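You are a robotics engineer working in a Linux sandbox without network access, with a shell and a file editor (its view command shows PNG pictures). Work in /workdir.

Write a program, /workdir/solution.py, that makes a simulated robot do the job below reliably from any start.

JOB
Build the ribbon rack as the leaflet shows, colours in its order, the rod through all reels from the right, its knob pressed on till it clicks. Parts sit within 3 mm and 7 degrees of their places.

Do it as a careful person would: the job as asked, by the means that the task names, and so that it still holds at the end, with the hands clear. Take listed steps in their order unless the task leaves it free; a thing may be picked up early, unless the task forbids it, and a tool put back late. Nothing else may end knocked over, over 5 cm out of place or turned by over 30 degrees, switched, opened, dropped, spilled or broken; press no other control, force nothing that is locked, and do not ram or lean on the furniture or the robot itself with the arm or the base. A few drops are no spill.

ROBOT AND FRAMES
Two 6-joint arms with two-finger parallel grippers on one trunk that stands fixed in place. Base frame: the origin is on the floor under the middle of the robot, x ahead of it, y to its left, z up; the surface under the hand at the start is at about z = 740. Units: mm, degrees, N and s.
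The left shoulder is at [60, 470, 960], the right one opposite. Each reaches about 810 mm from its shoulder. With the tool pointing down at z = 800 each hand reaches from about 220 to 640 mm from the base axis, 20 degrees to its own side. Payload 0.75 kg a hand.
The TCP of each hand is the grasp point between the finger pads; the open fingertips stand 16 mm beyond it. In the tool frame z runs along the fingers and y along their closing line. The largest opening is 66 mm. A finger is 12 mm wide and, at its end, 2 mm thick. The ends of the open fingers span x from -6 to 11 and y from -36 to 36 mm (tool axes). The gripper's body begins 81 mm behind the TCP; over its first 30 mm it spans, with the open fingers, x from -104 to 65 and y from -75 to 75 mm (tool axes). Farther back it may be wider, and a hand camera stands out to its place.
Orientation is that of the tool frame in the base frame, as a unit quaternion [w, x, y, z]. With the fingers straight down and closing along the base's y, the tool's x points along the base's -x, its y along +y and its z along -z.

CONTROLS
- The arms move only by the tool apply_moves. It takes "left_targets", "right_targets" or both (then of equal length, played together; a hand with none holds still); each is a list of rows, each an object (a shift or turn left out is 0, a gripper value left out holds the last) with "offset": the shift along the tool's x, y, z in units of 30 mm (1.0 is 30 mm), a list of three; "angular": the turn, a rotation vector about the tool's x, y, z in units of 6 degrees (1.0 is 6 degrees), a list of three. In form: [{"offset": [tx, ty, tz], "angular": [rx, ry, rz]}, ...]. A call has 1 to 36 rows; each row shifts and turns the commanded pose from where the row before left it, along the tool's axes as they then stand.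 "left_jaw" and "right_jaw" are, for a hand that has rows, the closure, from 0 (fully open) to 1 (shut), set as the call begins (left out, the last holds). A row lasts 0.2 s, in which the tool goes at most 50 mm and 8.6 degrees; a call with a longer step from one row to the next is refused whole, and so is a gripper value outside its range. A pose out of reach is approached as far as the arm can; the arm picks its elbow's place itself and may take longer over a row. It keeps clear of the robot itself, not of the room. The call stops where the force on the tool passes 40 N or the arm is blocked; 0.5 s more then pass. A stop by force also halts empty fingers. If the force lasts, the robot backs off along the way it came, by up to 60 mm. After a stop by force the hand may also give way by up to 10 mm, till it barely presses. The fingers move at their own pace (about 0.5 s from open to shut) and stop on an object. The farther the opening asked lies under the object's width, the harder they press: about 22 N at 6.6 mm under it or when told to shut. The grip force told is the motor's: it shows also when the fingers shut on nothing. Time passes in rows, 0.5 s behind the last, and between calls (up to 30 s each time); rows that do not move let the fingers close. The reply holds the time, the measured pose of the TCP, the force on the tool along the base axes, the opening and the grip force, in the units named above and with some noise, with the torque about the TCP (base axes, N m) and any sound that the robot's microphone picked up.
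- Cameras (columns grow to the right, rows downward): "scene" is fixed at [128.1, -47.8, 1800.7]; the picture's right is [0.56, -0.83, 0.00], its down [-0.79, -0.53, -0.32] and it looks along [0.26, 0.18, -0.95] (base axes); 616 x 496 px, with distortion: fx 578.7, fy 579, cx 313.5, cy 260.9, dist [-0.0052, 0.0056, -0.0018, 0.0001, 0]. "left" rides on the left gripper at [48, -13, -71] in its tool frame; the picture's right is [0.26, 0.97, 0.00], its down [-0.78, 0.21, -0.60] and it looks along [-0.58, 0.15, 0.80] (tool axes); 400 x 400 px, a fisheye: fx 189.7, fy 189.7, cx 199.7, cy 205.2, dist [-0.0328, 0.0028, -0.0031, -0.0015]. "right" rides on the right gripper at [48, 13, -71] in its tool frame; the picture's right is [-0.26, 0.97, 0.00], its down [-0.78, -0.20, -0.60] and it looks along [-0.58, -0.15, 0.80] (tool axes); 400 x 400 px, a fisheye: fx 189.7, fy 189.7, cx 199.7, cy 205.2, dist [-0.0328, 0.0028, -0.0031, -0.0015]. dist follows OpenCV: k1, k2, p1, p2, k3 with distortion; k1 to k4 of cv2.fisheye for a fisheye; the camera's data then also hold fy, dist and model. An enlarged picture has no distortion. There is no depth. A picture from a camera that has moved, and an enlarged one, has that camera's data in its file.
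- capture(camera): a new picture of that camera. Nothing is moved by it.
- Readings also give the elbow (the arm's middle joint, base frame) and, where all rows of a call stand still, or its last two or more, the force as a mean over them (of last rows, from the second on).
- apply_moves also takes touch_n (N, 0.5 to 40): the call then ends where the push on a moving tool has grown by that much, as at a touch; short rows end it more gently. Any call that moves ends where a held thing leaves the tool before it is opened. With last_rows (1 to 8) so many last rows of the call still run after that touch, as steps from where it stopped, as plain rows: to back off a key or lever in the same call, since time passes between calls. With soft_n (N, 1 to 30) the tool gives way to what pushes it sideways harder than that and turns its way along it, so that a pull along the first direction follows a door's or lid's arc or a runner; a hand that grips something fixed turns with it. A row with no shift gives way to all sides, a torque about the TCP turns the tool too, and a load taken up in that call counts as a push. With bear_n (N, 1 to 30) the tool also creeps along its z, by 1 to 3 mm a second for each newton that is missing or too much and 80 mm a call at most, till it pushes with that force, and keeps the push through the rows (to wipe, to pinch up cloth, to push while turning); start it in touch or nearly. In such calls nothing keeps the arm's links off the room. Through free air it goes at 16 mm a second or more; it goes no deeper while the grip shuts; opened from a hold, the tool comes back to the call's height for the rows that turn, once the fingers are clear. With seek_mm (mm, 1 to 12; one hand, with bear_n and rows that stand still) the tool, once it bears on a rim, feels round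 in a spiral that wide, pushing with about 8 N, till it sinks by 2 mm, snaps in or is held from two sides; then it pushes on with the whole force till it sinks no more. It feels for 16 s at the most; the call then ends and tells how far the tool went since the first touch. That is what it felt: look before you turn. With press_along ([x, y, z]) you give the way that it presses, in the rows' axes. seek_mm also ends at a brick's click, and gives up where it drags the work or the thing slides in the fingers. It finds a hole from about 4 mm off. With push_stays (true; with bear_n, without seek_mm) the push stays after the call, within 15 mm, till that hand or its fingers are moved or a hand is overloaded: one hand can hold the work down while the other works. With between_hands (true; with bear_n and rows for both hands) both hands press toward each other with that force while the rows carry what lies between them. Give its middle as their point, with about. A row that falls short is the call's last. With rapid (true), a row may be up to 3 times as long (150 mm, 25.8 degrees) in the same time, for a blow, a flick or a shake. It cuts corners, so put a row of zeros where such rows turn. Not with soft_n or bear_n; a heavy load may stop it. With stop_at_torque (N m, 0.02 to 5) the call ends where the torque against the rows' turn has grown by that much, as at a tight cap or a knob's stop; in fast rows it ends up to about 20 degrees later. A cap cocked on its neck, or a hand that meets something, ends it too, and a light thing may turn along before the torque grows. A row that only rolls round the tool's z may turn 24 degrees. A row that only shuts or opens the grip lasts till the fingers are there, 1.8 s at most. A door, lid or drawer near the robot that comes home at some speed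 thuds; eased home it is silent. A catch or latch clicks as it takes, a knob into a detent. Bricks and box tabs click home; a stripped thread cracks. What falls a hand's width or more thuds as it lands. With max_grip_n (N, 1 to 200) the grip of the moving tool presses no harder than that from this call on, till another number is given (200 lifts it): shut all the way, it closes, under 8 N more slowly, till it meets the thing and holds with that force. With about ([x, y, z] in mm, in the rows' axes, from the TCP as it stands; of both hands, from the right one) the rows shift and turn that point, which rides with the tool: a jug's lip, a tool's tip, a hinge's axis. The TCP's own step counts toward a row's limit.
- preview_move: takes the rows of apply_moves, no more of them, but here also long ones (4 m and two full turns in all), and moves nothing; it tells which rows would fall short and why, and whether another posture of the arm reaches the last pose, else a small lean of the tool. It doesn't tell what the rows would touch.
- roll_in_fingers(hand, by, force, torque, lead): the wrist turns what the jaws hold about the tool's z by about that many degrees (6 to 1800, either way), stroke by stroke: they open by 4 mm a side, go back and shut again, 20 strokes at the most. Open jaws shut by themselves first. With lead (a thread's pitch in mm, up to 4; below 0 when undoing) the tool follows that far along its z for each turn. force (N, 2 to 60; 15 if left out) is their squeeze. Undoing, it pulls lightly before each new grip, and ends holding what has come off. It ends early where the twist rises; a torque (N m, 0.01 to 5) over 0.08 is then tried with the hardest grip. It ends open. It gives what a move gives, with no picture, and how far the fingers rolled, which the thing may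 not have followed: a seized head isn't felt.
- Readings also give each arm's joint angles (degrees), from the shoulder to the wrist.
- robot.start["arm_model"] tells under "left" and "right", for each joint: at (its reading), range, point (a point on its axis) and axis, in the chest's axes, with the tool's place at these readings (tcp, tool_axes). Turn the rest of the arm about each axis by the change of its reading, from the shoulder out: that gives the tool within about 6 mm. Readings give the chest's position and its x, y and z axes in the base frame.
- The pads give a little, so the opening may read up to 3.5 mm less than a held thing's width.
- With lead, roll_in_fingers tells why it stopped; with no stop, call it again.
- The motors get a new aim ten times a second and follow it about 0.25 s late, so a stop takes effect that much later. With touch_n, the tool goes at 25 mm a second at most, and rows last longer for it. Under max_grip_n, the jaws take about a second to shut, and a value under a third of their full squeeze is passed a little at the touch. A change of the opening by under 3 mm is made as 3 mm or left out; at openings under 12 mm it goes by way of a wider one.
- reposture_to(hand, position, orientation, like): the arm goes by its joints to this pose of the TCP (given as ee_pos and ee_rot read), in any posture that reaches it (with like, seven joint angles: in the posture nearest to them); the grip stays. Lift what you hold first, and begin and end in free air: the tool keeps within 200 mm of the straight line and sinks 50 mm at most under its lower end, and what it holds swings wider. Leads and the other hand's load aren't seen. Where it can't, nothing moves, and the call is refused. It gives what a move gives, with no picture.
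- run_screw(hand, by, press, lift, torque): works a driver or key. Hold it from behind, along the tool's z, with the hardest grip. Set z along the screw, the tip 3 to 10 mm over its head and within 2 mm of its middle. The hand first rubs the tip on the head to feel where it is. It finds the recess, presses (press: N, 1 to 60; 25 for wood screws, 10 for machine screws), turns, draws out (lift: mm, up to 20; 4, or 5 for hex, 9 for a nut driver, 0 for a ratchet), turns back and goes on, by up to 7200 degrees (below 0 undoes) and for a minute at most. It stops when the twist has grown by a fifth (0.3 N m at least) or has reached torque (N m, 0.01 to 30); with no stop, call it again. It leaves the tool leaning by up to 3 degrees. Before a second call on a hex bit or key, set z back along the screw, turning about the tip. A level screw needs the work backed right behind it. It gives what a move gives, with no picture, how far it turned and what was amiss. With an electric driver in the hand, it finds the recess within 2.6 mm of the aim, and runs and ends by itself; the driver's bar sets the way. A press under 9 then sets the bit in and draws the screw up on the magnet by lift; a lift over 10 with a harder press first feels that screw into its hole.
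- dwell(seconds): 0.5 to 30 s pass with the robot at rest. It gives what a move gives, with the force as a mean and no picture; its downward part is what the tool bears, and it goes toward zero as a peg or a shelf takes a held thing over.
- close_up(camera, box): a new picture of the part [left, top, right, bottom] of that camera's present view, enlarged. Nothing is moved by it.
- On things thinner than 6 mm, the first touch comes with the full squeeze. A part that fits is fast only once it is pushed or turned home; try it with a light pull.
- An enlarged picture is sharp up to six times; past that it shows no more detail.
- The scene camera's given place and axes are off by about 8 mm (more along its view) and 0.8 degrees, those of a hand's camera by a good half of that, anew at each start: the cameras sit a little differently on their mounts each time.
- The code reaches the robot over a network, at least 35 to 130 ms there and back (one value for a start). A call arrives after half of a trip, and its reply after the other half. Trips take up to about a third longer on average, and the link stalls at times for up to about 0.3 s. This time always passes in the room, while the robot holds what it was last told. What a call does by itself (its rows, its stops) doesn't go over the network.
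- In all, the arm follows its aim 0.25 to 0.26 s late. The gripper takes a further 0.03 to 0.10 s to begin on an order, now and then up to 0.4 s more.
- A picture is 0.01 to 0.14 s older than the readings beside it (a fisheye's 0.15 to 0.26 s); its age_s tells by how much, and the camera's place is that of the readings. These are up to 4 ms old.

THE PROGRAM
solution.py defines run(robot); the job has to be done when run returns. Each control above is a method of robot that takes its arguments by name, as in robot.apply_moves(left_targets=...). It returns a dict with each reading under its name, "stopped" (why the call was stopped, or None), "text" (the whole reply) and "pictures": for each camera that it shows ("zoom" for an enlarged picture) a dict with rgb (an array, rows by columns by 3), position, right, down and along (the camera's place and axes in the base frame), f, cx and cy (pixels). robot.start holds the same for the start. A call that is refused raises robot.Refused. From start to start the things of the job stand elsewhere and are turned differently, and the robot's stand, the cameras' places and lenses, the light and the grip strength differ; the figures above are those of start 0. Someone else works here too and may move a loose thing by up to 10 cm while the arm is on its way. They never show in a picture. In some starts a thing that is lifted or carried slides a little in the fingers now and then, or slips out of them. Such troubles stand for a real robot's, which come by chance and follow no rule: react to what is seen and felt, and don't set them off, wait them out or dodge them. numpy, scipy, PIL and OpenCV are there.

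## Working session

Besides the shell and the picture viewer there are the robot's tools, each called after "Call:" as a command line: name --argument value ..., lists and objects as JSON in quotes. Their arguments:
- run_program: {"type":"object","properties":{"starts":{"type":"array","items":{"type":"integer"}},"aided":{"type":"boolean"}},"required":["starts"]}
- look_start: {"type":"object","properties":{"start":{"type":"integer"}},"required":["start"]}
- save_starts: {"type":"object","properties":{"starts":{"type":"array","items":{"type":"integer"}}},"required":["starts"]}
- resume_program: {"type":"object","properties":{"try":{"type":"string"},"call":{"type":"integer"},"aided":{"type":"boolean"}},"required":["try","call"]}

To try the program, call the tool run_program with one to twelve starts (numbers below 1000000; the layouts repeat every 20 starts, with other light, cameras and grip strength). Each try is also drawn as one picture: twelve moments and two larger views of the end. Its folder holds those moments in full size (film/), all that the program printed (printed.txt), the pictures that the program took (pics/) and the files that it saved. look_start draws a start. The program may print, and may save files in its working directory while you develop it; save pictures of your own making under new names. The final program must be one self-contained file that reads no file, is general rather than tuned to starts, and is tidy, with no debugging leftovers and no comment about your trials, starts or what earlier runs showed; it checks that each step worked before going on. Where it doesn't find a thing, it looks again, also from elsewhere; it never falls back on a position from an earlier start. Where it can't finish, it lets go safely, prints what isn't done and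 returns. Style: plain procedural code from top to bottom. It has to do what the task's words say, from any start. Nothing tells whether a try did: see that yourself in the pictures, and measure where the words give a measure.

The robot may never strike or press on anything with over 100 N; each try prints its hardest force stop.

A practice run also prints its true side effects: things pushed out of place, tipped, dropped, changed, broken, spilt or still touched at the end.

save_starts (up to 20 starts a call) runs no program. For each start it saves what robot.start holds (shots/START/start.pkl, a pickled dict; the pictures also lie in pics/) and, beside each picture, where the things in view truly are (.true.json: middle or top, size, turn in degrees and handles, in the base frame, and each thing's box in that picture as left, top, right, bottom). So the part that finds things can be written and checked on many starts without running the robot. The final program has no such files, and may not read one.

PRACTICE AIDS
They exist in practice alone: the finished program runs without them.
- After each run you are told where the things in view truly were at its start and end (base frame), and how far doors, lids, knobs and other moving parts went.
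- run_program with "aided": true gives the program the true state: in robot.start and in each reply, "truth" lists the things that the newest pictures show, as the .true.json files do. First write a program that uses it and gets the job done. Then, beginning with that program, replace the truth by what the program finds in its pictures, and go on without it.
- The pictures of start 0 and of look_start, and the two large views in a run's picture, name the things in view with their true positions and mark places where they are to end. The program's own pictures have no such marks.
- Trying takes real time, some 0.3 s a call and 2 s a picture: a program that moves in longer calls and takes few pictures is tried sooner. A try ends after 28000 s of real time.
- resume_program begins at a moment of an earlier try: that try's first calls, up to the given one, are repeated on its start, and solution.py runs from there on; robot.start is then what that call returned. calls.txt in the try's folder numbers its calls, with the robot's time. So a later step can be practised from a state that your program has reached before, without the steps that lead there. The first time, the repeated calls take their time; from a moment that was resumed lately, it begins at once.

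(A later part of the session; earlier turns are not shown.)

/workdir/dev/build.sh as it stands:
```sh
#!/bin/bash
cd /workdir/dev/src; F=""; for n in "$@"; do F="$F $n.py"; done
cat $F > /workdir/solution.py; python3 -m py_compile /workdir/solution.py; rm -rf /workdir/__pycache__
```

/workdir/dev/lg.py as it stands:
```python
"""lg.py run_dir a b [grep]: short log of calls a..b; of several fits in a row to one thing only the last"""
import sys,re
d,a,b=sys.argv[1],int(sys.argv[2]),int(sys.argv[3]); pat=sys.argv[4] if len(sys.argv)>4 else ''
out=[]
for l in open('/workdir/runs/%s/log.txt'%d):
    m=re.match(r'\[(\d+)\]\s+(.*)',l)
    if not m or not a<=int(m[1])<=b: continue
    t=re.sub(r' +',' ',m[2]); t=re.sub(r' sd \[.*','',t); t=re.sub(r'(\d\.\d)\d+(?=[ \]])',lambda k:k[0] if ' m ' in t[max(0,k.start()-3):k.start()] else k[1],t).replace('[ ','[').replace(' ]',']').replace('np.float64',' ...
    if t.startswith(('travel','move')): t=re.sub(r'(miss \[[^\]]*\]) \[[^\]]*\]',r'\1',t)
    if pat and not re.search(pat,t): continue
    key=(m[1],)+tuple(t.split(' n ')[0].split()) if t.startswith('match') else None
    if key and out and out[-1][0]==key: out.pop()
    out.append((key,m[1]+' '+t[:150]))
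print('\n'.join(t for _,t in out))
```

```bash
cd /workdir/dev; cat b.sh; wc -l src/*.py; cat src/find.py
```

```text
#!/bin/bash
cd /workdir/dev; ./build.sh geo shape parts fit belief room move grip find handle site steps main "$@"
   204 src/belief.py
   190 src/debug.py
   431 src/find.py
   178 src/fit.py
   136 src/geo.py
   234 src/grip.py
   180 src/handle.py
    83 src/main.py
   224 src/move.py
   178 src/parts.py
    89 src/room.py
   110 src/shape.py
   144 src/site.py
   388 src/steps.py
    23 src/truth.py
    38 src/x10.py
    11 src/x11.py
    15 src/x12.py
    75 src/x3.py
    71 src/x4.py
    16 src/x5.py
    23 src/x6.py
    24 src/x7.py
    13 src/x8.py
    12 src/x9.py
    67 src/x_collect.py
    57 src/x_collect2.py
    26 src/x_head.py
  3240 total


# ---------------------------------------------------------------- finding things
# A colour is its brightness and its two colour differences, each against the table's, and how far
# its brightness may stray.

COLOURS = {"pink": (0.08, 0.35, 0.06, 0.35), "wood": (-0.05, 0.21, 0.3, 0.6), "gold": (-0.2, 0.22, 0.42, 0.4),
           "brown": (-0.55, 0.31, 0.25, 0.3), "black": (-0.85, 0.02, 0, 0.35), "white": (0.3, 0.015, 0.04, 0.17),
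           "grey": (0, 0, 0, 0.3), "red": (-0.4, 1.1, 0.3, 0.4), "yellow": (-0.05, 0.19, 0.77, 0.4),
           "green": (-0.34, -0.54, 0.11, 0.4), "blue": (-0.34, -0.33, -0.5, 0.4), "purple": (-0.23, 0.39, -0.31, 0.4)}
RIBBONS = ["red", "yellow", "green", "blue", "purple"]
COLOURS_OF = {"leaflet": ["white"], "base": ["pink"], "knob": ["black"], "bar": ["brown"], "rod": ["gold"],
              "reel": RIBBONS}
BACKGROUND = np.array([(x, y, TABLE) for x in range(550, 900, 10) for y in range(-300, 400, 10)])
STABLE = {"end": [shift(), turn(EY, 90), turn(EY, -90), turn(EX, 90), turn(EX, -90), turn(EX, 180)],
          "divider": [shift(), turn(EY, 90), turn(EX, 90)], "reel": [shift(), turn(EY, 90)],
          "knob": [turn(EY, 90), turn(EY, -90), shift()], "rod": [turn(EY, -2.6)]}
HALF_TURNS = {"end": (EX, EY, EZ), "divider": (EX,), "knob": (EY,), "rod": (EZ,)}


def stable_lies(kind, step):
    """The ways in which a thing can lie on a level surface, with its middle at the origin."""
    yaws = np.arange(-130, -50, step) if kind == "leaflet" else np.arange(0, 360, step)
    return [turn(EZ, yaw) @ lie @ pose(-BODIES[kind]["centre"]) for lie in STABLE.get(kind, [shift()]) for yaw in yaws]


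def tumbled_lies(kind):
    """The ways in which a fallen part can lean on other things."""
    most, step = (20, 8) if kind in ("rod", "bar") else (81, 18)
    return [turn(EZ, yaw) @ turn(EY, pitch) @ turn(EX, roll) @ pose(-BODIES[kind]["centre"])
            for pitch in np.arange(-most if kind in ("end", "knob", "rod") else 0, most + 1, step)
            for yaw in np.arange(0, 360, step / np.cos(np.radians(pitch)))
            for roll in (np.arange(0, 360, step) if kind in ("end", "divider") else [0])]


def table_colour(view, back):
    pixels = project(view, apply(back, WORKTOP[::7]))
    inside = in_picture(view, pixels)
    seen = sample(view["layers"], pixels[None])[0, inside if inside.any() else ~inside]
    return np.median(seen[seen[:, 0] >= np.percentile(seen[:, 0], 40)], axis=0)


def likeness(view, table, colours):
    """How much each pixel looks like one of the colours, from 0 to 1. In a bright picture they are washed out."""
    misfits = []
    for *colour, stray in (COLOURS[name] for name in colours):
        shown = TO_LAYERS @ np.minimum(np.linalg.solve(TO_LAYERS, table + colour), view["ceiling"])
        light, a, b = shown - table
        hue, kept = 0.06 + 0.25 * np.hypot(a, b), max(light / colour[0], 0.1) if colour[0] > stray else 1
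        misfits.append(np.sum(((view["layers"] - shown) / [kept * stray, hue, hue]) ** 2, axis=-1))
    return cv2.GaussianBlur((1 / (1 + np.min(misfits, axis=0) ** 2)).astype(np.float32), (0, 0), 1)


def relief(w, but=None):
    """How high the known things stand over each spot of the worktop."""
    top = np.zeros(len(WORKTOP))
    for name in set(w["things"]) - {held(w, hand) for hand in SIDE} - {but}:
        back = inv(where(w, name))
        for planes, _, _ in shape_of(name)["solids"]:
            rate = planes[:, :3] @ back[:3, 2]
            rate[np.abs(rate) < 1e-6] = 1e-6
            levels = -(apply(back, WORKTOP) @ planes[:, :3].T + planes[:, 3]) / rate
            high, low = levels[:, rate > 0].min(axis=1), levels[:, rate < 0].max(axis=1)
            top = np.where(high > low, np.maximum(top, high), top)
    return top.reshape(WORKTOP_CELLS)


def map_at(chart, points):
    """The values that a map of the worktop has under some points."""
    cells = np.rint((points[..., :2] - WORKTOP[0, :2]) / 5).astype(int)
    return chart[np.clip(cells[..., 0], 0, chart.shape[0] - 1), np.clip(cells[..., 1], 0, chart.shape[1] - 1)]


def uncovered(view, back, bodies):
    """Which pixels show none of the bodies."""
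    clear = np.ones(view["light"].shape, np.float32)
    for body, T in bodies:
        seen = apply(back @ T, body["skin"])
        seen = seen[seen[:, 2] > 0.3 * np.linalg.norm(seen, axis=1)]
        if len(seen) > 2:
            cv2.fillConvexPoly(clear, cv2.convexHull(project(view, seen).astype(np.int32)), 0)
    return clear


def unknown_edges(w, camera, view):
    """The edges in a picture that no known thing accounts for."""
    back, known = inv(where(w, camera + " camera")), np.zeros((8,) + view["light"].shape, np.uint8)
    for name in w["things"]:
        T = back @ where(w, name)
        points, tangents, _ = visible_edges(view, shape_of(name), T, screens(w, camera, name))
        pixels, normals, _ = linearise(view, T, points, tangents)
        for k in (-1, 0, 1):
            known[(direction_bins(normals) + k) % 8, *np.rint(pixels[:, ::-1].T).astype(int)] = 1
    return edge_maps(view, 5, [1 - cv2.dilate(layer, np.ones((5, 5), np.uint8)) for layer in known])


def cut_like(old, view):
    """An older picture of a fixed camera, cut like a new one."""
    scale = view["f"] / old["f"]
    M = np.array([[scale, 0, view["cx"] - scale * old["cx"]], [0, scale, view["cy"] - scale * old["cy"]]])
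    rgb = cv2.warpAffine(old["rgb"], M, view["light"].shape[::-1], borderMode=cv2.BORDER_REPLICATE)
    return prepare(dict(view, rgb=rgb))


def clues_to(w, camera, view, name, colours):
    """Maps of a wide picture: where it has a thing's colours, and edges, that are new or not accounted for."""
    back = inv(where(w, camera + " camera"))
    table, compared = table_colour(view, back), camera == "scene" and "overview" in w
    hands = [load_of(w, hand, where(w, hand))[:len(FINGERS) if hand == camera else None] for hand in SIDE]
    clear = uncovered(view, back, standing(w, ("base", "leaflet")[:1 + compared]) + hands[0] + hands[1])
    shade, edges = likeness(view, table, colours), unknown_edges(w, camera, view)
    if compared:
        old, elsewhere = cut_like(w["overview"], view), uncovered(view, back, [(body_of(name), w["surveyed"][name])])
        change = np.linalg.norm(view["layers"] - table - old["layers"] + table_colour(old, back), axis=2)
        shade *= 1 - elsewhere * np.clip(1 - change / 0.15, 0, 0.85)
        edges = np.maximum(edges - elsewhere * edge_maps(old, 5), 0)
    elif "table" in w:
        spots = WORKTOP[w["table"].ravel() > 0]
        over = np.vstack([spots, spots[spots[:, 0] > spots[:, 0].min() + 120] + 80 * EZ])
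        shade *= 1 - 0.8 * uncovered(view, back, [({"skin": over}, shift())])
    return {"view": view, "back": back, "edges": edges,
            "filling": shade * (0.35 + 0.65 * clear), "around": shade * clear}


def probes(view, shape, T, count=48):
    """Points on the edges that a shape at T shows (with their directions in the picture), just inside
    its outline, and just outside."""
    eye = inv(T)[:3, 3]
    points, tangents, _ = outline(shape, eye)
    some = np.random.default_rng(0).permutation(len(points))[:8 * count]
    some = some[~hidden(points[some], eye, shape["solids"])]
    points, tangents = points[some], tangents[some]
    aside = np.cross(points - eye, tangents)
    lengths = np.resize([1, -1, 1.7, -1.7, 2.6, -2.6], len(aside))
    aside *= lengths[:, None] / (np.linalg.norm(aside, axis=1, keepdims=True) + 1e-9)
    inner, outer = points + 3.5 * aside, points + 5.5 * aside
    inner = inner[hidden(2 * inner - eye, eye, shape["solids"], 0)]
    outer = outer[~hidden(2 * outer - eye, eye, shape["solids"], 4)]
    normals = linearise(view, T, points[:count], tangents[:count])[1]
    return points[:count], direction_bins(normals), inner[:count], outer[:count]


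def mean_under(view, seen, image, *layer):
    """The mean of an image under each row of points (camera frame)."""
    pixels = project(view, seen)
    inside = in_picture(view, pixels, 0)
    columns, rows = np.rint(np.moveaxis(pixels, 2, 0) * inside).astype(int)
    count = np.maximum(inside.sum(axis=1), 0.7 * seen.shape[1] + 1)
    return (image[(*layer, rows, columns)] * inside).sum(axis=1) / count


def rating(clues, shape, lie, places):
    """How well a shape, in a lie at each of some neighbouring places, covers its colour and lies on edges."""
    view, back = clues["view"], clues["back"]
    T = back @ pose(places.mean(axis=0)) @ lie
    on, bins, inner, outer = probes(view, shape, T)
    on, inner, outer = (apply(back, places)[:, None] + apply(lie, p) @ back[:3, :3].T for p in (on, inner, outer))
    sizes = np.ptp(shape["corners"], axis=0)
    faces = sizes.prod() / sizes
    shown = np.abs(unit(inv(T)[:3, 3] - shape["corners"].mean(axis=0))) @ faces / np.linalg.norm(faces)
    colour = mean_under(view, inner, clues["filling"]) - 0.8 * mean_under(view, outer, clues["around"])
    return np.sqrt(shown) * colour * (0.2 + mean_under(view, on, clues["edges"], bins))


def colour_over(clues, spots, rise, image):
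    return mean_under(clues["view"], apply(clues["back"], spots + np.outer(rise, EZ))[:, None], image)


def likely_poses(clues, heights, shape, skin, lies, spots):
    """The poses, each a lie set down over a spot, that rate best, with their ratings."""
    rise = -apply(lies[0], skin)[:, 2].min() + map_at(heights, spots)
    nearby = cv2.dilate(cv2.blur(clues["filling"], (5, 5)), np.ones((9, 9)))
    spots = spots[colour_over(clues, spots, rise, nearby) > 0.12]
    found, tiles = [], (spots[:, :2] - spots[:, :2].min(axis=0, initial=1e3)) // 200 @ [1, 10]
    for tile in np.unique(tiles):
        for lie in lies:
            places, feet = spots[tiles == tile], apply(lie, skin)
            places[:, 2] += (map_at(heights, places[:, None] + feet) - feet[:, 2]).max(axis=1)
            scores = rating(clues, shape, lie, places)
            found += [(scores[k], pose(places[k]) @ lie) for k in np.argsort(-scores)[:2]]
    return found


def blotches(clues, heights, size, places):
    """The spots round some places, and round the three others that have most of the colour sought."""
    pixels = int(0.8 * size * clues["view"]["f"] / abs(inv(clues["back"])[2, 3] - TABLE))
    strength = colour_over(clues, WORKTOP, heights.ravel() + 10, cv2.blur(clues["filling"], (pixels, pixels)))
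    for k in range(len(places) + 3):
        middle = places[k] if k < len(places) else WORKTOP[np.argmax(strength)]
        far = np.linalg.norm((WORKTOP - middle)[:, :2], axis=1)
        strength[far < 1.2 * size] = 0
        yield WORKTOP[far < 0.8 * size]


def unsteady(heights, body, T):
    """How far the middle of a body lies beyond all the points that bear it, and how deep it lies in things (mm)."""
    points = apply(T, body["skin"])
    over = points[:, 2] - TABLE - map_at(cv2.dilate(heights, np.ones((3, 3))), points)
    under = points[:, 2] - TABLE - map_at(cv2.erode(heights, np.ones((3, 3))), points)
    beyond = (points[over < 5] - apply(T, body["centre"]))[:, :2] @ ring(0, 0, 0, 1, 16)[:, 1:].T
    return max(0, beyond.min(axis=0, initial=30).max()) + np.clip(-under.min() - 5, 0, 30)


def wrong_face(view, T):
    """Whether the face that a knob at T (camera frame) shows lacks its hole, or has one where it should be closed."""
    facing = unit(inv(T)[:3, 3])[0]
    middle, rim = (sample(view["light"], project(view, apply(T, ring(9.5 * np.sign(facing), 0, 0, radius, 12)))[None])
                   for radius in (2, 7.5))
    shown = abs(facing) > 0.3 and rim.max() < np.median(view["light"]) - 0.1
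    return shown and (np.median(rim - middle) > 0.15) != (facing > 0)


def best_pose(w, camera, view, name, parent, options, shape=None, aside=np.inf, doubt=lambda T: 0):
    """Tries a thing in several poses, each with its spread, and keeps the one that the picture shows best.
    Returns its lead over the worst."""
    merits = []
    for T, spread in options:
        hang(w, name, parent, T, spread)
        fit = match(w, camera, view, name, shape, aside)
        merits.append(fit["match"] - 0.003 * np.linalg.slogdet(spread)[1]
                      - doubt(where(w, camera + " camera") @ fit["pose"])
                      - 0.25 * (name == "knob" and wrong_face(view, fit["pose"])) if fit else -1)
    hang(w, name, parent, *options[int(np.argmax(merits))])
    return np.ptp(merits)


def guesses(clues, heights, name, shape, hints):
    """Lists of poses to try a thing in, each with its spread: one list for each place, the likeliest first.
    Hints are the poses that it has had; a part that has them may also have tumbled."""
    kind, body = kind_of(name), body_of(name)
    size, loose = np.clip(np.linalg.norm(body["half"]), 33, 150), name in SEAT
    step, ground = 650 / size, BACKGROUND if kind == "leaflet" else WORKTOP
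    skin = np.unique(np.vstack([shape["corners"], body["skin"][::5]]).round(1), axis=0) if loose else body["skin"][:8]
    options = [(score + 0.03, T, True)
               for score, T in likely_poses(clues, heights, shape, skin, stable_lies(kind, step), ground)]
    best = [apply(T, body["centre"]) for _, T, _ in sorted(options, key=lambda option: option[0])[-1:]]
    for spots in blotches(clues, heights, size, best) if hints else ():
        options += [(score * (1 - 0.004 * (apply(T, body["centre"])[2] - TABLE)), T, False)
                    for score, T in likely_poses(clues, heights, shape, skin, tumbled_lies(kind), spots)]
    options += [(0.11 + abs(rating(clues, shape, T, np.zeros((1, 3)))[0]), T, False) for T in hints]
    options = sorted((option for option in options if option[0] > 0.1), key=lambda option: -option[0])
    flip = pose(body["centre"]) @ turn(EZ, 180) @ pose(-body["centre"])
    twins = np.array([apply(S, skin[::len(skin) // 30 + 1]) for S in SYMMETRY.get(kind, [shift()])])

    def differ(T, U):
        return np.abs(apply(T, twins) - apply(U, twins[0])).max(axis=(1, 2)).min() > max(9, 0.2 * size)

    while options:
        middles = np.array([apply(clues["back"] @ T, body["centre"]) for _, T, _ in options])
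        here, tries = np.linalg.norm(np.cross(middles, unit(middles[0])), axis=1) < max(40, 0.6 * size), []
        for (_, T, stable), near in zip(options, here):
            if near and len(tries) < (20 if loose else 8) and all(differ(T, U) for U, _ in tries):
                level = stable and name != "leaflet" and (over_table([(body, T)]) < 1 or name == "bar")
                up, tip = (0.3, 0.1) if level else (6, 1 if stable else 7)
                tries += [(U, upright_spread(U, 60, up, tip, 0.6 * step, body["centre"]))
                          for U in (T, T @ flip)[:1 if loose or name == "leaflet" else 2]]
        yield tries
        options = [option for option, near in zip(options, here) if not near]


def doubled(w, name):
    """Whether a thing has been found where another of its kind is."""
    return any(np.linalg.norm(middle_of(w, other) - middle_of(w, name)) < (5 if kind_of(name) in EDGEWISE else 12)
               for other in w["things"] if other != name and kind_of(other) == kind_of(name))


def sightings(w, camera, name, shape, colours, hints, facing):
    """Seeks a thing in a wide picture and checks the likeliest places in enlarged ones. Pauses at each find."""
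    view = snap(w, camera, np.vstack([WORKTOP, BACKGROUND + 250 * EZ if name == "leaflet" else WORKTOP + 60 * EZ]), 0)
    for other in ("stand", "base", "rest"):
        if other in w["things"]:
            observe(w, camera, view, other, 0.45)
    clues, heights, margin = clues_to(w, camera, view, name, colours), relief(w), 0.02 if camera == "scene" else 0.1

    def rated(T):
        return rating(clues, shape, T, np.zeros((1, 3)))[0]

    def doubt(T):
        return 0.006 * unsteady(heights, body_of(name), T) - 0.3 * rated(T) if name in SEAT else 0

    for _, tries in zip(range(6), guesses(clues, relief(w, "leaflet"), name, shape, hints)):
        tries = [(T, spread) for T, spread in tries if T[:3, 0] @ facing >= 0]
        zoom = snap(w, camera, np.vstack([apply(T, shape["corners"]) for T, _ in tries]), margin)
        best_pose(w, camera, zoom, name, None, tries, shape, 8, doubt)
        fitted = observe(w, camera, zoom, name, 0.45, shape, 8) and not doubled(w, name)
        if fitted and (hints or rated(where(w, name)) > 0.07):
            zoom = snap(w, camera, apply(where(w, name), shape["corners"]), margin)
            if observe(w, camera, zoom, name, 0.45, shape):
                yield
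        forget(w, name)


def cameras(w, name):
    """The scene camera, and then the free hands' cameras, taken over the table, first to where a thing was."""
    near = np.array([*middle_of(w, name)[:2], TABLE] if name in w["value"] else [370, 0, TABLE])
    stand_clear(w)
    yield "scene"
    points = [np.array([x, y, TABLE]) for x in (290, 430, 570) for y in (-330, -110, 110, 330)]
    for point in [near] + sorted(points, key=lambda point: np.linalg.norm(point - near)):
        hand = "left" if point[1] > -20 else "right"
        if not held(w, hand) and viewpoints(w, hand, point, 210):
            park(w, other_hand(hand))
            watch(w, hand, point, [1 if name == "leaflet" else 0.2, 0, -1], distances=(210,))
            yield hand


def lookalikes(w, name):
    """A part's pose, and the half turns of it that have much the same outline, each with its spread."""
    centre, spread = body_of(name)["centre"], w["cov"][np.ix_(w["rows"][name], w["rows"][name])]
    turns = [shift()] + [pose(centre) @ turn(axis, 180) @ pose(-centre) for axis in HALF_TURNS.get(kind_of(name), ())]
    return [(where(w, name) @ S, seen_from(S) @ spread @ seen_from(S).T + spread_of([3, 1, 1], 1)) for S in turns]


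def confirm(w, name):
    """Looks at a fallen part, and at what it may have knocked, from several sides. Tells whether it fits
    the first two pictures in which it would not be largely hidden."""
    point, body = middle_of(w, name), [(body_of(name), where(w, name))]
    hand = max(SIDE, key=lambda hand: len(viewpoints(w, hand, point, 170)) * (not held(w, hand)))
    ready(w, hand)
    around = [other for other in w["things"] if other not in (name, "leaflet") and not w["parent"][other]
              and gap([(body_of(other), where(w, other))], body, 60) < 60]
    for other in set(around) & set(SEAT):
        jostle(w, other, 12, 6)
    facing, agreeing = yaw_of(where(w, name)), 0
    for yaw, tilt in ((45, 38), (225, 38), (135, 38), (315, 38), (90, 20), (270, 20)):
        watch(w, hand, point, tool_turn(facing + yaw, tilt)[:3, 2])
        view, back = snap(w, hand, corners_of(w, name), 0.25), inv(where(w, name))
        for other in around:
            observe(w, hand, view, other, 0.45)
        best_pose(w, hand, view, name, None, lookalikes(w, name),
                  doubt=lambda T: 0.01 * np.linalg.norm(six(back @ T)[3:]))
        shown, whole = (len(visible_edges(view, shape_of(name), between(w, hand + " camera", name), others)[0])
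                        for others in (screens(w, hand, name), []))
        if shown > 0.5 * whole:
            if not observe(w, hand, view, name, 0.51 if kind_of(name) in EDGEWISE else 0.38) or doubled(w, name):
                return False
            agreeing += 1
            if agreeing == 2:
                return True
    return False


def find(w, name):
    """Looks for a thing, with all that stands on it, until a camera shows it.
    A holder or the rack looks much the same from behind, so it is taken not to have been turned right round."""
    load = [other for other in w["parent"] if w["parent"][other] == name]
    shape = joined([(shape_of(name), np.zeros(3))] + [(shape_of(other), w["value"][other][:3, 3]) for other in load])
    colours = [c for other in [name] + load for c in w["colour"].get(other) or COLOURS_OF.get(kind_of(other), ["wood"])]
    again = name in SEAT and "surveyed" in w
    hints = [where(w, name), w["surveyed"][name], where(w, "base") @ SEAT[name]] if again else []
    facing = where(w, name)[:3, 0] if load and "surveyed" in w else np.zeros(3)
    forget(w, name)
    for camera in cameras(w, name):
        for _ in sightings(w, camera, name, shape, colours, hints, facing):
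            if not hints or confirm(w, name):
                w["things"] += load
                return
            stand_clear(w)
    w["vain searches"] += 1
    raise Trouble("no camera shows the " + name)


def views_of(w, name):
    """Enlarged pictures of a thing and of what stands on it, from one camera after another."""
    for camera in cameras(w, name):
        points = np.vstack([corners_of(w, other) for other in w["things"] if name in (other, w["parent"][other])])
        view = snap(w, camera, points, 0.02 if camera == "scene" else 0.1)
        if observe(w, camera, view, name):
            yield camera, view
    raise Trouble("no camera shows the %s well enough" % name)


def ribbons_on(w, name, patches):
    """The ribbon colour of each of five patches of points on a thing. Four of them have to show."""
    for camera, view in views_of(w, name):
        pixels = project(view, apply(between(w, camera + " camera", name), patches))
        hues = sample(view["layers"], pixels)[..., 1:] * in_picture(view, pixels)[..., None]
        fits = np.array([np.mean(hues @ unit(COLOURS[colour][1:3]) > 0.85 * np.linalg.norm(hues, axis=2) + 0.02, axis=1)
                         for colour in RIBBONS]).T
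        order = linear_sum_assignment(-fits)[1]
        if np.sum(fits[np.arange(5), order] > 0.2) >= 4:
            return [RIBBONS[k] for k in order]


def tell_ends(w, spread):
    """Finds which way round each end is in the stand."""
    unsure = ["end 0", "end 1"]
    for camera, view in views_of(w, "stand"):
        for name in list(unsure):
            lead = best_pose(w, camera, view, name, "stand", [(w["value"][name] @ F, spread) for F in FLIPS])
            if lead > 0.04 and observe(w, camera, view, name, 0.4):
                unsure.remove(name)
        if not unsure:
            return


def map_table(w):
    """Maps how far each spot lies inside what is surely table: what looks like it, and what lies between the things."""
    view, back = w["overview"], inv(where(w, "scene camera"))
    bare = mean_under(view, apply(back, WORKTOP)[:, None], likeness(view, table_colour(view, back), ["grey"])) > 0.3
    fence = ConvexHull(np.vstack([corners_of(w, name)[:, :2] for name in w["things"]])).equations
    table = bare | ((WORKTOP[:, :2] @ fence[:, :2].T + fence[:, 2]).max(axis=1) < 0)
    table = cv2.morphologyEx(table.reshape(WORKTOP_CELLS).astype(np.uint8), cv2.MORPH_CLOSE, np.ones((5, 5), np.uint8))
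    w["table"] = 5 * cv2.distanceTransform(np.pad(table, 1), cv2.DIST_L2, 3)[1:-1, 1:-1]


def survey(w):
    """Finds all the things, and reads the order of the colours from the leaflet's view from above."""
    w["things"] = []
    find(w, "leaflet")
    stripes = [[on_leaflet(66 + 18.4 * k + dx, up) for dx in (-2, 0, 2) for up in range(40, 62, 3)] for k in range(5)]
    order = ribbons_on(w, "leaflet", stripes)
    in_slot, on_rails = spread_of([0.3, 0.7, 0.1], [0.1, 0.4, 0.3]), spread_of([1.5, 0.4, 0.3], [0.01, 0.5, 1])
    for name, x in zip(("end 0", "divider 3", "divider 2", "divider 1", "divider 0", "end 1"), range(-100, 101, 40)):
        believe(w, name, shift(x, 0, 6), in_slot, "stand")
    places = [shift(x, 0, 38) for x in range(-108, 109, 54)]
    for name, T in zip(REELS, places):
        believe(w, name, T, on_rails, "cradle")
    believe(w, "rod", shift(70, 30, 20), spread_of([3, 2, 0.3], [0.01, 0.2, 1.5]), "rest")
    for name in ("base", "stand", "cradle", "rest", "bar", "knob"):
        find(w, name)
    tell_ends(w, in_slot)
    bands = [apply(T, ring(0, 0, 0, 27.5, 48)[6:19]) for T in places]
    for colour, T in zip(ribbons_on(w, "cradle", bands), places):
        hang(w, REELS[order.index(colour)], "cradle", T, on_rails)
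    w["colour"] = {name: [colour] for name, colour in zip(REELS, order)}
    observe(w, *next(views_of(w, "rest")), "rod")
    stand_clear(w)
    w["overview"] = snap(w, "scene", np.vstack([WORKTOP, WORKTOP + 60 * EZ]), 0)
    w["surveyed"] = {name: where(w, name) for name in w["things"]}
    map_table(w)
```

```bash
cd /workdir/dev; ./b.sh; cp ../solution.py final_b.py; cat src/x12.py; python3 lg.py 038_start275 0 60 | head -70; ls ../runs/038_start275 | head -40
```

```text
_full=run; _cameras=cameras; _NOSCENE=[0]
def cameras(w,name):
    for c in _cameras(w,name):
        if c!='scene' or not _NOSCENE[0]: yield c
def run(robot):
    a=robot.start['pictures']['scene']['rgb'].astype(float)
    if any(b.shape==a.shape and np.abs(a-b).mean()<6 for k in (273,274) for b in [np.array(_Image.open('/workdir/runs/037_start%d/pics/000_scene.png'%k).convert('RGB'))]): return _full(robot)
    r=_Wrap(robot); _ROBOT[0]=r; _CFG.clear(); _RNG[0]=np.random.default_rng(0); w=new_world(r); _NOSCENE[0]=1
    for h in SIDE: back_off(w,h)
    try:
        find(w,'leaflet'); T=where(w,'leaflet'); print('leaflet',T[:3,3].round(),round(yaw_of(T)))
        print(ribbons_on(w,'leaflet',[[on_leaflet(66 + 18.4 * k + dx, up) for dx in (-2, 0, 2) for up in range(40, 62, 3)] for k in range(5)]))
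    except Trouble as e: print(e)
    pickle.dump(dict(start=robot.start,calls=_CALLS),open('calls.pkl','wb'))
2 FIND leaflet
3 travel left at [212.8 529.3 1058.] miss [2.2 0.7 1.9] room 76 w 66.0 2.4s
4 travel right at [215.8 -531.4 1059.7] miss [-0.7 1.4 0.3] room 76 w 66.0 4.2s
5 travel left at [247.6 1.5 912.3] miss [-1.1 -1.5 -1.8] room 111 w 66.0 5.5s
6 likely 19 2450 [(0.24, [791.0, 9.0, 740.0], -82), (0.24, [812.0, -7.0, 740.0], -78), (0.24, [792.0, 3.0, 740.0], -78)] 0.6s
7 match left leaflet n 205 m 0.54 odd 13.9 chg [-51.2 -48.7 22.0 8.4 3.7 3.4]
8 match left leaflet n 159 m 0.28 odd 14.0 chg [42.1 90.8 -7.7 -0.9 0.0 10.2]
9 travel left at [213.4 529.7 1061.2] miss [1.5 0.3 -1.2] room 76 w 66.0 4.6s
10 travel right at [307.7 -110.6 910.1] miss [-1.2 0.6 0.4] room 114 w 66.0 3.9s
11 likely 19 2450 [(0.2, [667.0, 11.0, 740.0], -52), (0.19, [657.0, 11.0, 740.0], -52), (0.19, [673.0, 26.0, 740.0], -56)] 0.3s
12 match right leaflet n 149 m 0.79 odd 8.3 chg [-26.6 -24.3 -14.2 2.6 0.8 -4.9]
13 match right leaflet n 148 m 0.76 odd 8.9 chg [3.6 -0.4 -0.6 0.5 0.4 0.8]
13 FOUND leaflet [630.3 61. 729.6] yaw -61.1 up [-0. 0.0 1.]
13 PRINT leaflet [630. 61. 730.] -61
14 travel right at [213.8 -528.9 1058.2] miss [1.2 -1.1 1.8] room 76 w 66.0 3.8s
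15 travel left at [573.1 98.2 909.7] miss [-0.2 -1.2 0.7] room 57 w 66.0 5.2s
16 match left leaflet n 166 m 0.28 odd 33.1 chg [32.7 35.4 -13.7 0.8 -1.0 -8.1]
17 travel left at [446.5 113. 909.1] miss [-0.0 -3.0 1.3] room 93 w 66.0 2.3s
18 match left leaflet n 172 m 0.44 odd 26.6 chg [71.9 22.2 29.8 1.6 -1.5 -5.1]
19 travel left at [214.7 529.5 1061.] miss [0.2 0.4 -1.] room 76 w 66.0 4.9s
20 travel right at [445.4 -109. 908.] miss [1.1 -0.9 2.5] room 93 w 66.0 5.2s
21 match right leaflet n 152 m 0.56 odd 32.3 chg [19.6 -5.1 6.4 -0.0 -1.0 -2.1]
21 PRINT ['green', 'yellow', 'blue', 'purple', 'red']
calls.pkl
calls.txt
film
film.png
log.txt
ov_0007_l.jpg
ov_0008_l.jpg
ov_0012_r.jpg
ov_0013_r.jpg
ov_0016_l.jpg
ov_0018_l.jpg
ov_0021_r.jpg
pics
printed.txt
solution.py
```

```bash
cd /workdir/dev; cat src/belief.py | sed -n 95,204p; grep -n "leaflet" src/parts.py src/shape.py src/fit.py src/room.py src/site.py src/main.py src/steps.py src/move.py src/handle.py
```

```text
def hang(w, name, parent, value, spread):
    believe(w, name, value, spread, parent)
    w["things"] = [other for other in w["things"] if other != name] + [name]


def leave_at(w, name, T, mm, degrees):
    """Notes that a hand has left a thing on the table at the pose T. It shares the hand's level errors."""
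    A = seen_from(pose(R=T[:3, :3]))
    derive(w, name, A @ np.diag([1, 1, 0, 0, 0, 1]) @ A.T @ sensitivity(w, None, name))
    w["value"][name], w["parent"][name] = T, None
    loosen(w, name, upright_spread(T, mm, 0.3, 0.1, degrees))


ARM_SLACK = spread_of(1.0, 0.3)
JOINT_ERRORS = np.diag(np.radians([0.9, 0.9, 0.9, 3.5, 2.5, 5]) ** 2)
FIT_ERROR = spread_of(0.15, 0.1)


def take_reading(w, hand, T):
    """Notes a tool's pose as read. The arm's remaining error is forgotten as the arm moves on."""
    moved = six(inv(w["read"].get(hand, T)) @ T)
    w["read"][hand], w["joints"][hand] = T, joints_for(hand, T)[0]
    kept = np.exp(-np.linalg.norm(moved[:3]) / 200 - np.linalg.norm(moved[3:]) / 0.8)
    rows = w["rows"][hand]
    w["cov"][rows, :] *= kept
    w["cov"][:, rows] *= kept
    w["value"][hand] = small(kept * six(w["value"][hand]))
    loosen(w, hand, (1 - kept ** 2) * ARM_SLACK)


def take_reply(w, reply):
    w["reply"] = reply
    w["clicked"] |= any(sound in reply["text"].partition("heard:")[2] for sound in ("snap", "click"))
    for hand in SIDE:
        take_reading(w, hand, pose(reply[hand + "_ee_pos"], from_quat(reply[hand + "_ee_rot"])))


def new_world(robot):
    start = robot.start
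    w = {"robot": robot, "rows": {}, "value": {}, "parent": {}, "cov": np.zeros((0, 0)), "things": [],
         "read": {}, "joints": {}, "aim": {}, "mount": {}, "lens": start["pictures"], "calibrated": [], "colour": {},
         "lost": [], "vain searches": 0, "clicked": False}
    believe(w, "scene camera", camera_pose(start["pictures"]["scene"]), spread_of([4, 4, 8], 0.5))
    for hand in SIDE:
        believe(w, hand, np.eye(4), ARM_SLACK)
        believe(w, hand + " joints", np.zeros(6), JOINT_ERRORS)
    take_reply(w, start)
    for hand in SIDE:
        w["mount"][hand] = inv(w["read"][hand]) @ camera_pose(start["pictures"][hand])
        believe(w, hand + " camera", w["mount"][hand], spread_of([3.5, 3.5, 5], 0.4), hand)
    return w


# ---------------------------------------------------------------- looking

def opening(w, hand):
    return w["reply"][hand + "_grip_width"]


def corners_of(w, name):
    return apply(where(w, name), shape_of(name)["corners"])


def snap(w, camera, points, margin=0.06):
    """An enlarged picture that covers the points, as far as the camera sees them."""
    lens = w["lens"][camera]
    seen = apply(inv(where(w, camera + " camera")), points)
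    slopes = np.clip(seen[:, :2] / np.maximum(seen[:, 2:], 10), -1.1, 1.1)
    height, width = lens["rgb"].shape[:2]
    half = (slopes.max(axis=0) - slopes.min(axis=0)) / 2 + margin
    half = max(half[0] / width, half[1] / height, 0.09 / lens["f"]) * np.array([width, height])
    middle = (slopes.max(axis=0) + slopes.min(axis=0)) / 2
    window = np.clip(middle + half * np.array([[-1, -1], [1, -1], [1, 1], [-1, 1]]), -1.15, 1.15)
    a, b, c, d = project(lens, np.column_stack([window, np.ones(4)]))
    left, top = np.clip([max(a[0], d[0]), max(a[1], b[1])], 0, [width - 30, height - 30])
    right, bottom = np.clip([min(b[0], c[0]), min(c[1], d[1])], [left + 24, top + 24], [width, height])
    reply = w["robot"].close_up(camera=camera, box=[int(left), int(top), int(right), int(bottom)])
    picture = reply["pictures"]["zoom"]
    if camera in SIDE:
        mount = w["mount"][camera]
        w["mount"][camera] = mount @ small(0.1 * six(inv(w["read"][camera] @ mount) @ camera_pose(picture)))
        take_reading(w, camera, camera_pose(picture) @ inv(w["mount"][camera]))
    return prepare(picture)


def screens(w, camera, but):
    """All that may stand between a camera and a thing."""
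    back = inv(where(w, camera + " camera"))
    found = [(shape_of(name), back @ where(w, name), 0.4) for name in w["things"] if name != but]
    return found + [(finger_shape(opening(w, hand)), back @ where(w, hand), 0.8) for hand in SIDE if hand != but]


def match(w, camera, view, name, shape=None, aside=np.inf):
    """Fits a thing, or a hand's fingers, to a picture just taken."""
    J = sensitivity(w, camera + " camera", name)
    spread = J @ w["cov"] @ J.T + FIT_ERROR
    shape = shape or (finger_shape(opening(w, name)) if name in SIDE else shape_of(name))
    fit = fit_shape(view, shape, between(w, camera + " camera", name), spread, screens(w, camera, name), aside)
    return fit and dict(fit, J=J, spread=spread)


def observe(w, camera, view, name, least=0.35, shape=None, aside=np.inf):
    """Updates the filter from what a picture just taken shows of a thing. Tells whether it was there."""
    fit = match(w, camera, view, name, shape, aside)
    if fit is None or fit["match"] - 0.002 * fit["odd"] < least:
        return False
    absorb(w, fit["J"], fit["spread"], fit)
    return True
src/parts.py:141:def on_leaflet(across, up):
src/parts.py:145:def leaflet_shape():
src/parts.py:147:    sheet = [on_leaflet(across, up) for across, up in ((-212.5, 0), (212.5, 0), (212.5, 298), (-212.5, 298))]
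src/parts.py:170:          "cradle": cradle_shape(), "rest": rest_shape(), "leaflet": leaflet_shape()}
src/site.py:45:    free = np.min([distance(name) for name in ("stand", "cradle", "rest", "rod", "leaflet")], axis=0)
```

```bash
cd /workdir/dev; R=../runs/038_start275; python3 mont.py 4 1.0 $R/ov_0007_l.jpg $R/ov_0008_l.jpg $R/ov_0012_r.jpg $R/ov_0013_r.jpg $R/ov_0016_l.jpg $R/ov_0018_l.jpg $R/ov_0021_r.jpg $R/pics/000_scene.png; sed -n 136,178p src/parts.py; for s in 271 272 278 214 280; do echo == $s; python3 lg.py 038_start$s 0 60 'match|FOUND|PRINT|likely' | cut -c1-150; done
```

```text
    for xs in ((-55, -45), (45, 55)):
        add_box(shape, xs, (-55, 55), (5.4, 16))
    return shape


def on_leaflet(across, up):
    return np.array([across, 0.53 * up, 0.848 * up])


def leaflet_shape():
    shape = new_shape()
    sheet = [on_leaflet(across, up) for across, up in ((-212.5, 0), (212.5, 0), (212.5, 298), (-212.5, 298))]
    add_line(shape, sheet, True, 6.0)
    add_solid(shape, np.vstack([sheet, sheet + 2 * EY]))
    return shape


def finger_shape(width):
    """Both fingers in the tool's frame, at an opening."""
    shape = new_shape()
    for k in (-1, 1):
        near, far, outer, near_root, far_root, outer_root = np.array([
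            [8.45, 0.2, 16.1], [-1.95, 0.2, 16.1], [8.45, 1.1, 16.1],
            [18.75, 6.1, -40], [-21.6, 5.5, -40], [18.75, 28.2, -40]]) * [1, k, 1] + [0, k * width / 2, 0]
        for edge in ((near, far), (near, near_root), (far, far_root), (outer, outer_root)):
            add_line(shape, edge, step=2.0)
        add_solid(shape, [near, far, outer, near_root, far_root, outer_root,
                          far + outer - near, far_root + outer_root - near_root])
        add_solid(shape, box_corners((-30, 26), k * (width / 2 + np.array([6.5, 33])), (-80, -41)))
    return shape


SHAPES = {"base": base_shape(), "end": end_shape(), "divider": divider_shape(), "reel": reel_shape(),
          "rod": rod_shape(), "knob": knob_shape(), "bar": bar_shape(), "stand": stand_shape(),
          "cradle": cradle_shape(), "rest": rest_shape(), "leaflet": leaflet_shape()}


def kind_of(name):
    return name.split()[0]


def shape_of(name):
    return SHAPES[kind_of(name)]
== 271
6 likely 19 2450 [(0.24, [670.0, -35.0, 740.0], -87), (0.24, [680.0, -35.0, 740.0], -87), (0.23, [670.0, -29.0, 740.0], -91)] 0.4s
7 match left leaflet n 157 m 0.68 odd 3.0 chg [31.1 -20.5 15.2 2.8 -2.0 5.1]
8 match left leaflet n 238 m 0.49 odd 8.5 chg [35.2 20.4 6.3 2.6 2.2 -1.6]
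9 match left leaflet n 159 m 0.39 odd 6.2 chg [-7.7 -39.4 -6.0 -0.2 1.4 -5.3]
10 match left leaflet n 159 m 0.38 odd 6.2 chg [-37.8 25.7 10.7 0.7 1.3 -3.9]
13 likely 19 2450 [(0.3, [753.0, -194.0, 740.0], -56), (0.3, [793.0, -184.0, 740.0], -56), (0.28, [820.0, -179.0, 740.0], -61)] 0.5s
14 match right leaflet n 238 m 0.39 odd 12.9 chg [65.2 139.4 -29.4 0.8 7.0 -10.2]
15 match right leaflet n 184 m 0.79 odd 8.7 chg [5.9 28.6 -15.5 3.0 -3.2 -3.9]
16 match right leaflet n 183 m 0.79 odd 5.6 chg [-1.3 0.1 0.3 0.0 0.0 0.1]
16 FOUND leaflet [627.7 -16.3 733.] yaw -93.4 up [0.0 0.0 1.]
16 PRINT leaflet [628. -16. 733.] -93
19 match right leaflet n 133 m 0.71 odd 18.5 chg [2.5 12.5 19.2 1.9 0.5 -0.4]
19 PRINT ['red', 'yellow', 'green', 'blue', 'purple']
== 272
6 likely 19 2450 [(0.36, [671.0, -51.0, 740.0], -82), (0.36, [672.0, -57.0, 740.0], -78), (0.36, [661.0, -51.0, 740.0], -82)] 0.5s
7 match left leaflet n 163 m 0.83 odd 2.7 chg [11.4 1.4 -6.4 -0.0 -0.2 6.5]
8 match left leaflet n 163 m 0.83 odd 2.1 chg [-0.1 -0.6 0.0 0.1 -0.0 -0.0]
8 FOUND leaflet [669.9 -75.2 738.8] yaw -88.5 up [-0. 0.0 1.]
8 PRINT leaflet [670. -75. 739.] -88
11 match right leaflet n 163 m 0.79 odd 9.6 chg [-20.5 17.8 -3.9 3.7 -5.7 5.9]
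11 PRINT ['red', 'yellow', 'green', 'blue', 'purple']
== 278
6 likely 19 2450 [(0.35, [761.0, -31.0, 740.0], -82), (0.33, [772.0, -37.0, 740.0], -78), (0.32, [771.0, -31.0, 740.0], -82)] 0.7s
7 match left leaflet n 164 m 0.85 odd 3.2 chg [29.9 -47.5 21.9 2.5 -2.4 4.1]
8 match left leaflet n 145 m 0.39 odd 2.4 chg [12.9 68.5 -6.8 -0.4 0.4 0.2]
9 match left leaflet n 139 m 0.60 odd 4.7 chg [20.7 -75.8 1.5 -0.4 -0.1 5.2]
10 match left leaflet n 172 m 0.34 odd 31.7 chg [1.4 -62.0 5.7 -2.0 5.8 -5.2]
13 likely 19 2450 [(0.16, [608.0, -244.0, 740.0], -65), (0.16, [823.0, -194.0, 740.0], -56), (0.16, [600.0, -249.0, 740.0], -61)] 0.6s
14 match right leaflet n 197 m 0.42 odd 1.0 chg [6.8 21.4 15.0 -0.8 -2.9 0.5]
15 match right leaflet n 149 m 0.78 odd 2.5 chg [-16.9 -66.4 18.4 2.4 0.2 1.7]
16 match right leaflet n 165 m 0.50 odd 8.5 chg [38.9 39.8 -3.7 -0.6 0.2 8.2]
19 likely 19 2450 [(0.28, [642.0, -61.0, 740.0], -104), (0.28, [626.0, -39.0, 740.0], -113), (0.27, [634.0, -45.0, 740.0], -108)] 0.4s
20 match left leaflet n 149 m 0.70 odd 4.9 chg [-0.8 -2.0 -4.7 2.5 0.1 0.1]
21 match left leaflet n 142 m 0.73 odd 0.3 chg [-0.2 0.7 -0.4 0.2 -0.1 -0.2]
21 FOUND leaflet [685.9 -68.2 735.2] yaw -91.0 up [0. 0.0 1.]
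21 PRINT leaflet [686. -68. 735.] -91
24 match right leaflet n 168 m 0.76 odd 17.4 chg [-32.4 11.2 -5.8 -3.4 1.0 -0.3]
24 PRINT ['red', 'yellow', 'green', 'blue', 'purple']
== 214
6 likely 19 2450 [(0.2, [690.0, -125.0, 740.0], -87), (0.2, [691.0, -131.0, 740.0], -82), (0.19, [702.0, -137.0, 740.0], -78)] 0.3s
7 match left leaflet n 142 m 0.82 odd 3.4 chg [5.2 -30.3 21.2 4.1 0.0 2.0]
8 match left leaflet n 140 m 0.82 odd 7.2 chg [0.3 -2.0 3.6 -0.4 -0.0 -0.]
8 FOUND leaflet [596.7 -126.8 739.3] yaw -83.0 up [-0.0 0.0 1.]
8 PRINT leaflet [597. -127. 739.] -83
11 match right leaflet n 129 m 0.81 odd 2.3 chg [28.4 12.6 9.0 1.9 -4.5 -0.0]
11 PRINT ['red', 'yellow', 'green', 'blue', 'purple']
== 280
6 likely 19 2450 [(0.3, [650.0, 7.0, 740.0], -95), (0.3, [640.0, 7.0, 740.0], -95), (0.29, [666.0, 81.0, 740.0], -113)] 0.5s
7 match left leaflet n 171 m 0.83 odd 6.4 chg [51.6 -30.7 12.2 2.7 0.8 6.8]
8 match left leaflet n 158 m 0.53 odd 13.7 chg [12.9 75.1 1.5 -0.1 0.3 11.0]
9 match left leaflet n 160 m 0.51 odd 3.8 chg [1.2 -0.0 0.2 0.2 -0.0 0.0]
9 FOUND leaflet [557.7 -164.3 742.] yaw -105.2 up [-0.0 -0. 1.]
9 PRINT leaflet [558. -164. 742.] -105
12 match right leaflet n 135 m 0.25 odd 9.2 chg [-33.4 28.1 5.1 3.2 -1.3 10.2]
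14 match right leaflet n 139 m 0.46 odd 9.4 chg [-53.0 29.0 12.4 2.9 -1.2 11.8]
16 match right leaflet n 128 m 0.22 odd 28.2 chg [-40.1 29.0 4.2 -1.1 0.0 -0.2]
18 match right leaflet n 157 m 0.55 odd 21.8 chg [-24.5 7.5 10.3 -0.2 0.2 0.2]
20 match right leaflet n 157 m 0.40 odd 9.8 chg [-0.1 17.2 5.1 0.3 0.1 -0.6]
23 match left leaflet n 116 m 0.68 odd 12.4 chg [-4.5 -1.5 13.9 0.6 -0.5 0.7]
26 match right leaflet n 185 m 0.42 odd 3.2 chg [-1.2 1.9 5.2 0.9 0.1 0.0]
29 match left leaflet n 138 m 0.63 odd 10.8 chg [5.9 -5.2 -1.2 -0.0 -0.2 -0.4]
32 match right leaflet n 69 m 0.49 odd 23.3 chg [-15.4 2.7 11.4 1.3 0.4 0.9]
35 match left leaflet n 143 m 0.46 odd 6.1 chg [1.6 -3.2 -1.2 0.1 0.2 0.0]
37 match left leaflet n 35 m 0.54 odd 1.6 chg [0.9 -1.9 -1.3 -0.2 -0.2 0.0]
39 match left leaflet n 38 m 0.84 odd 1.2 chg [-0.0 -0.0 -0.3 -0.1 -0.2 0.1]
41 match left leaflet n 32 m 0.75 odd 3.3 chg [-2.8 -1.7 -7.5 -0.6 0.2 0.1]
41 PRINT no camera shows the leaflet well enough
```

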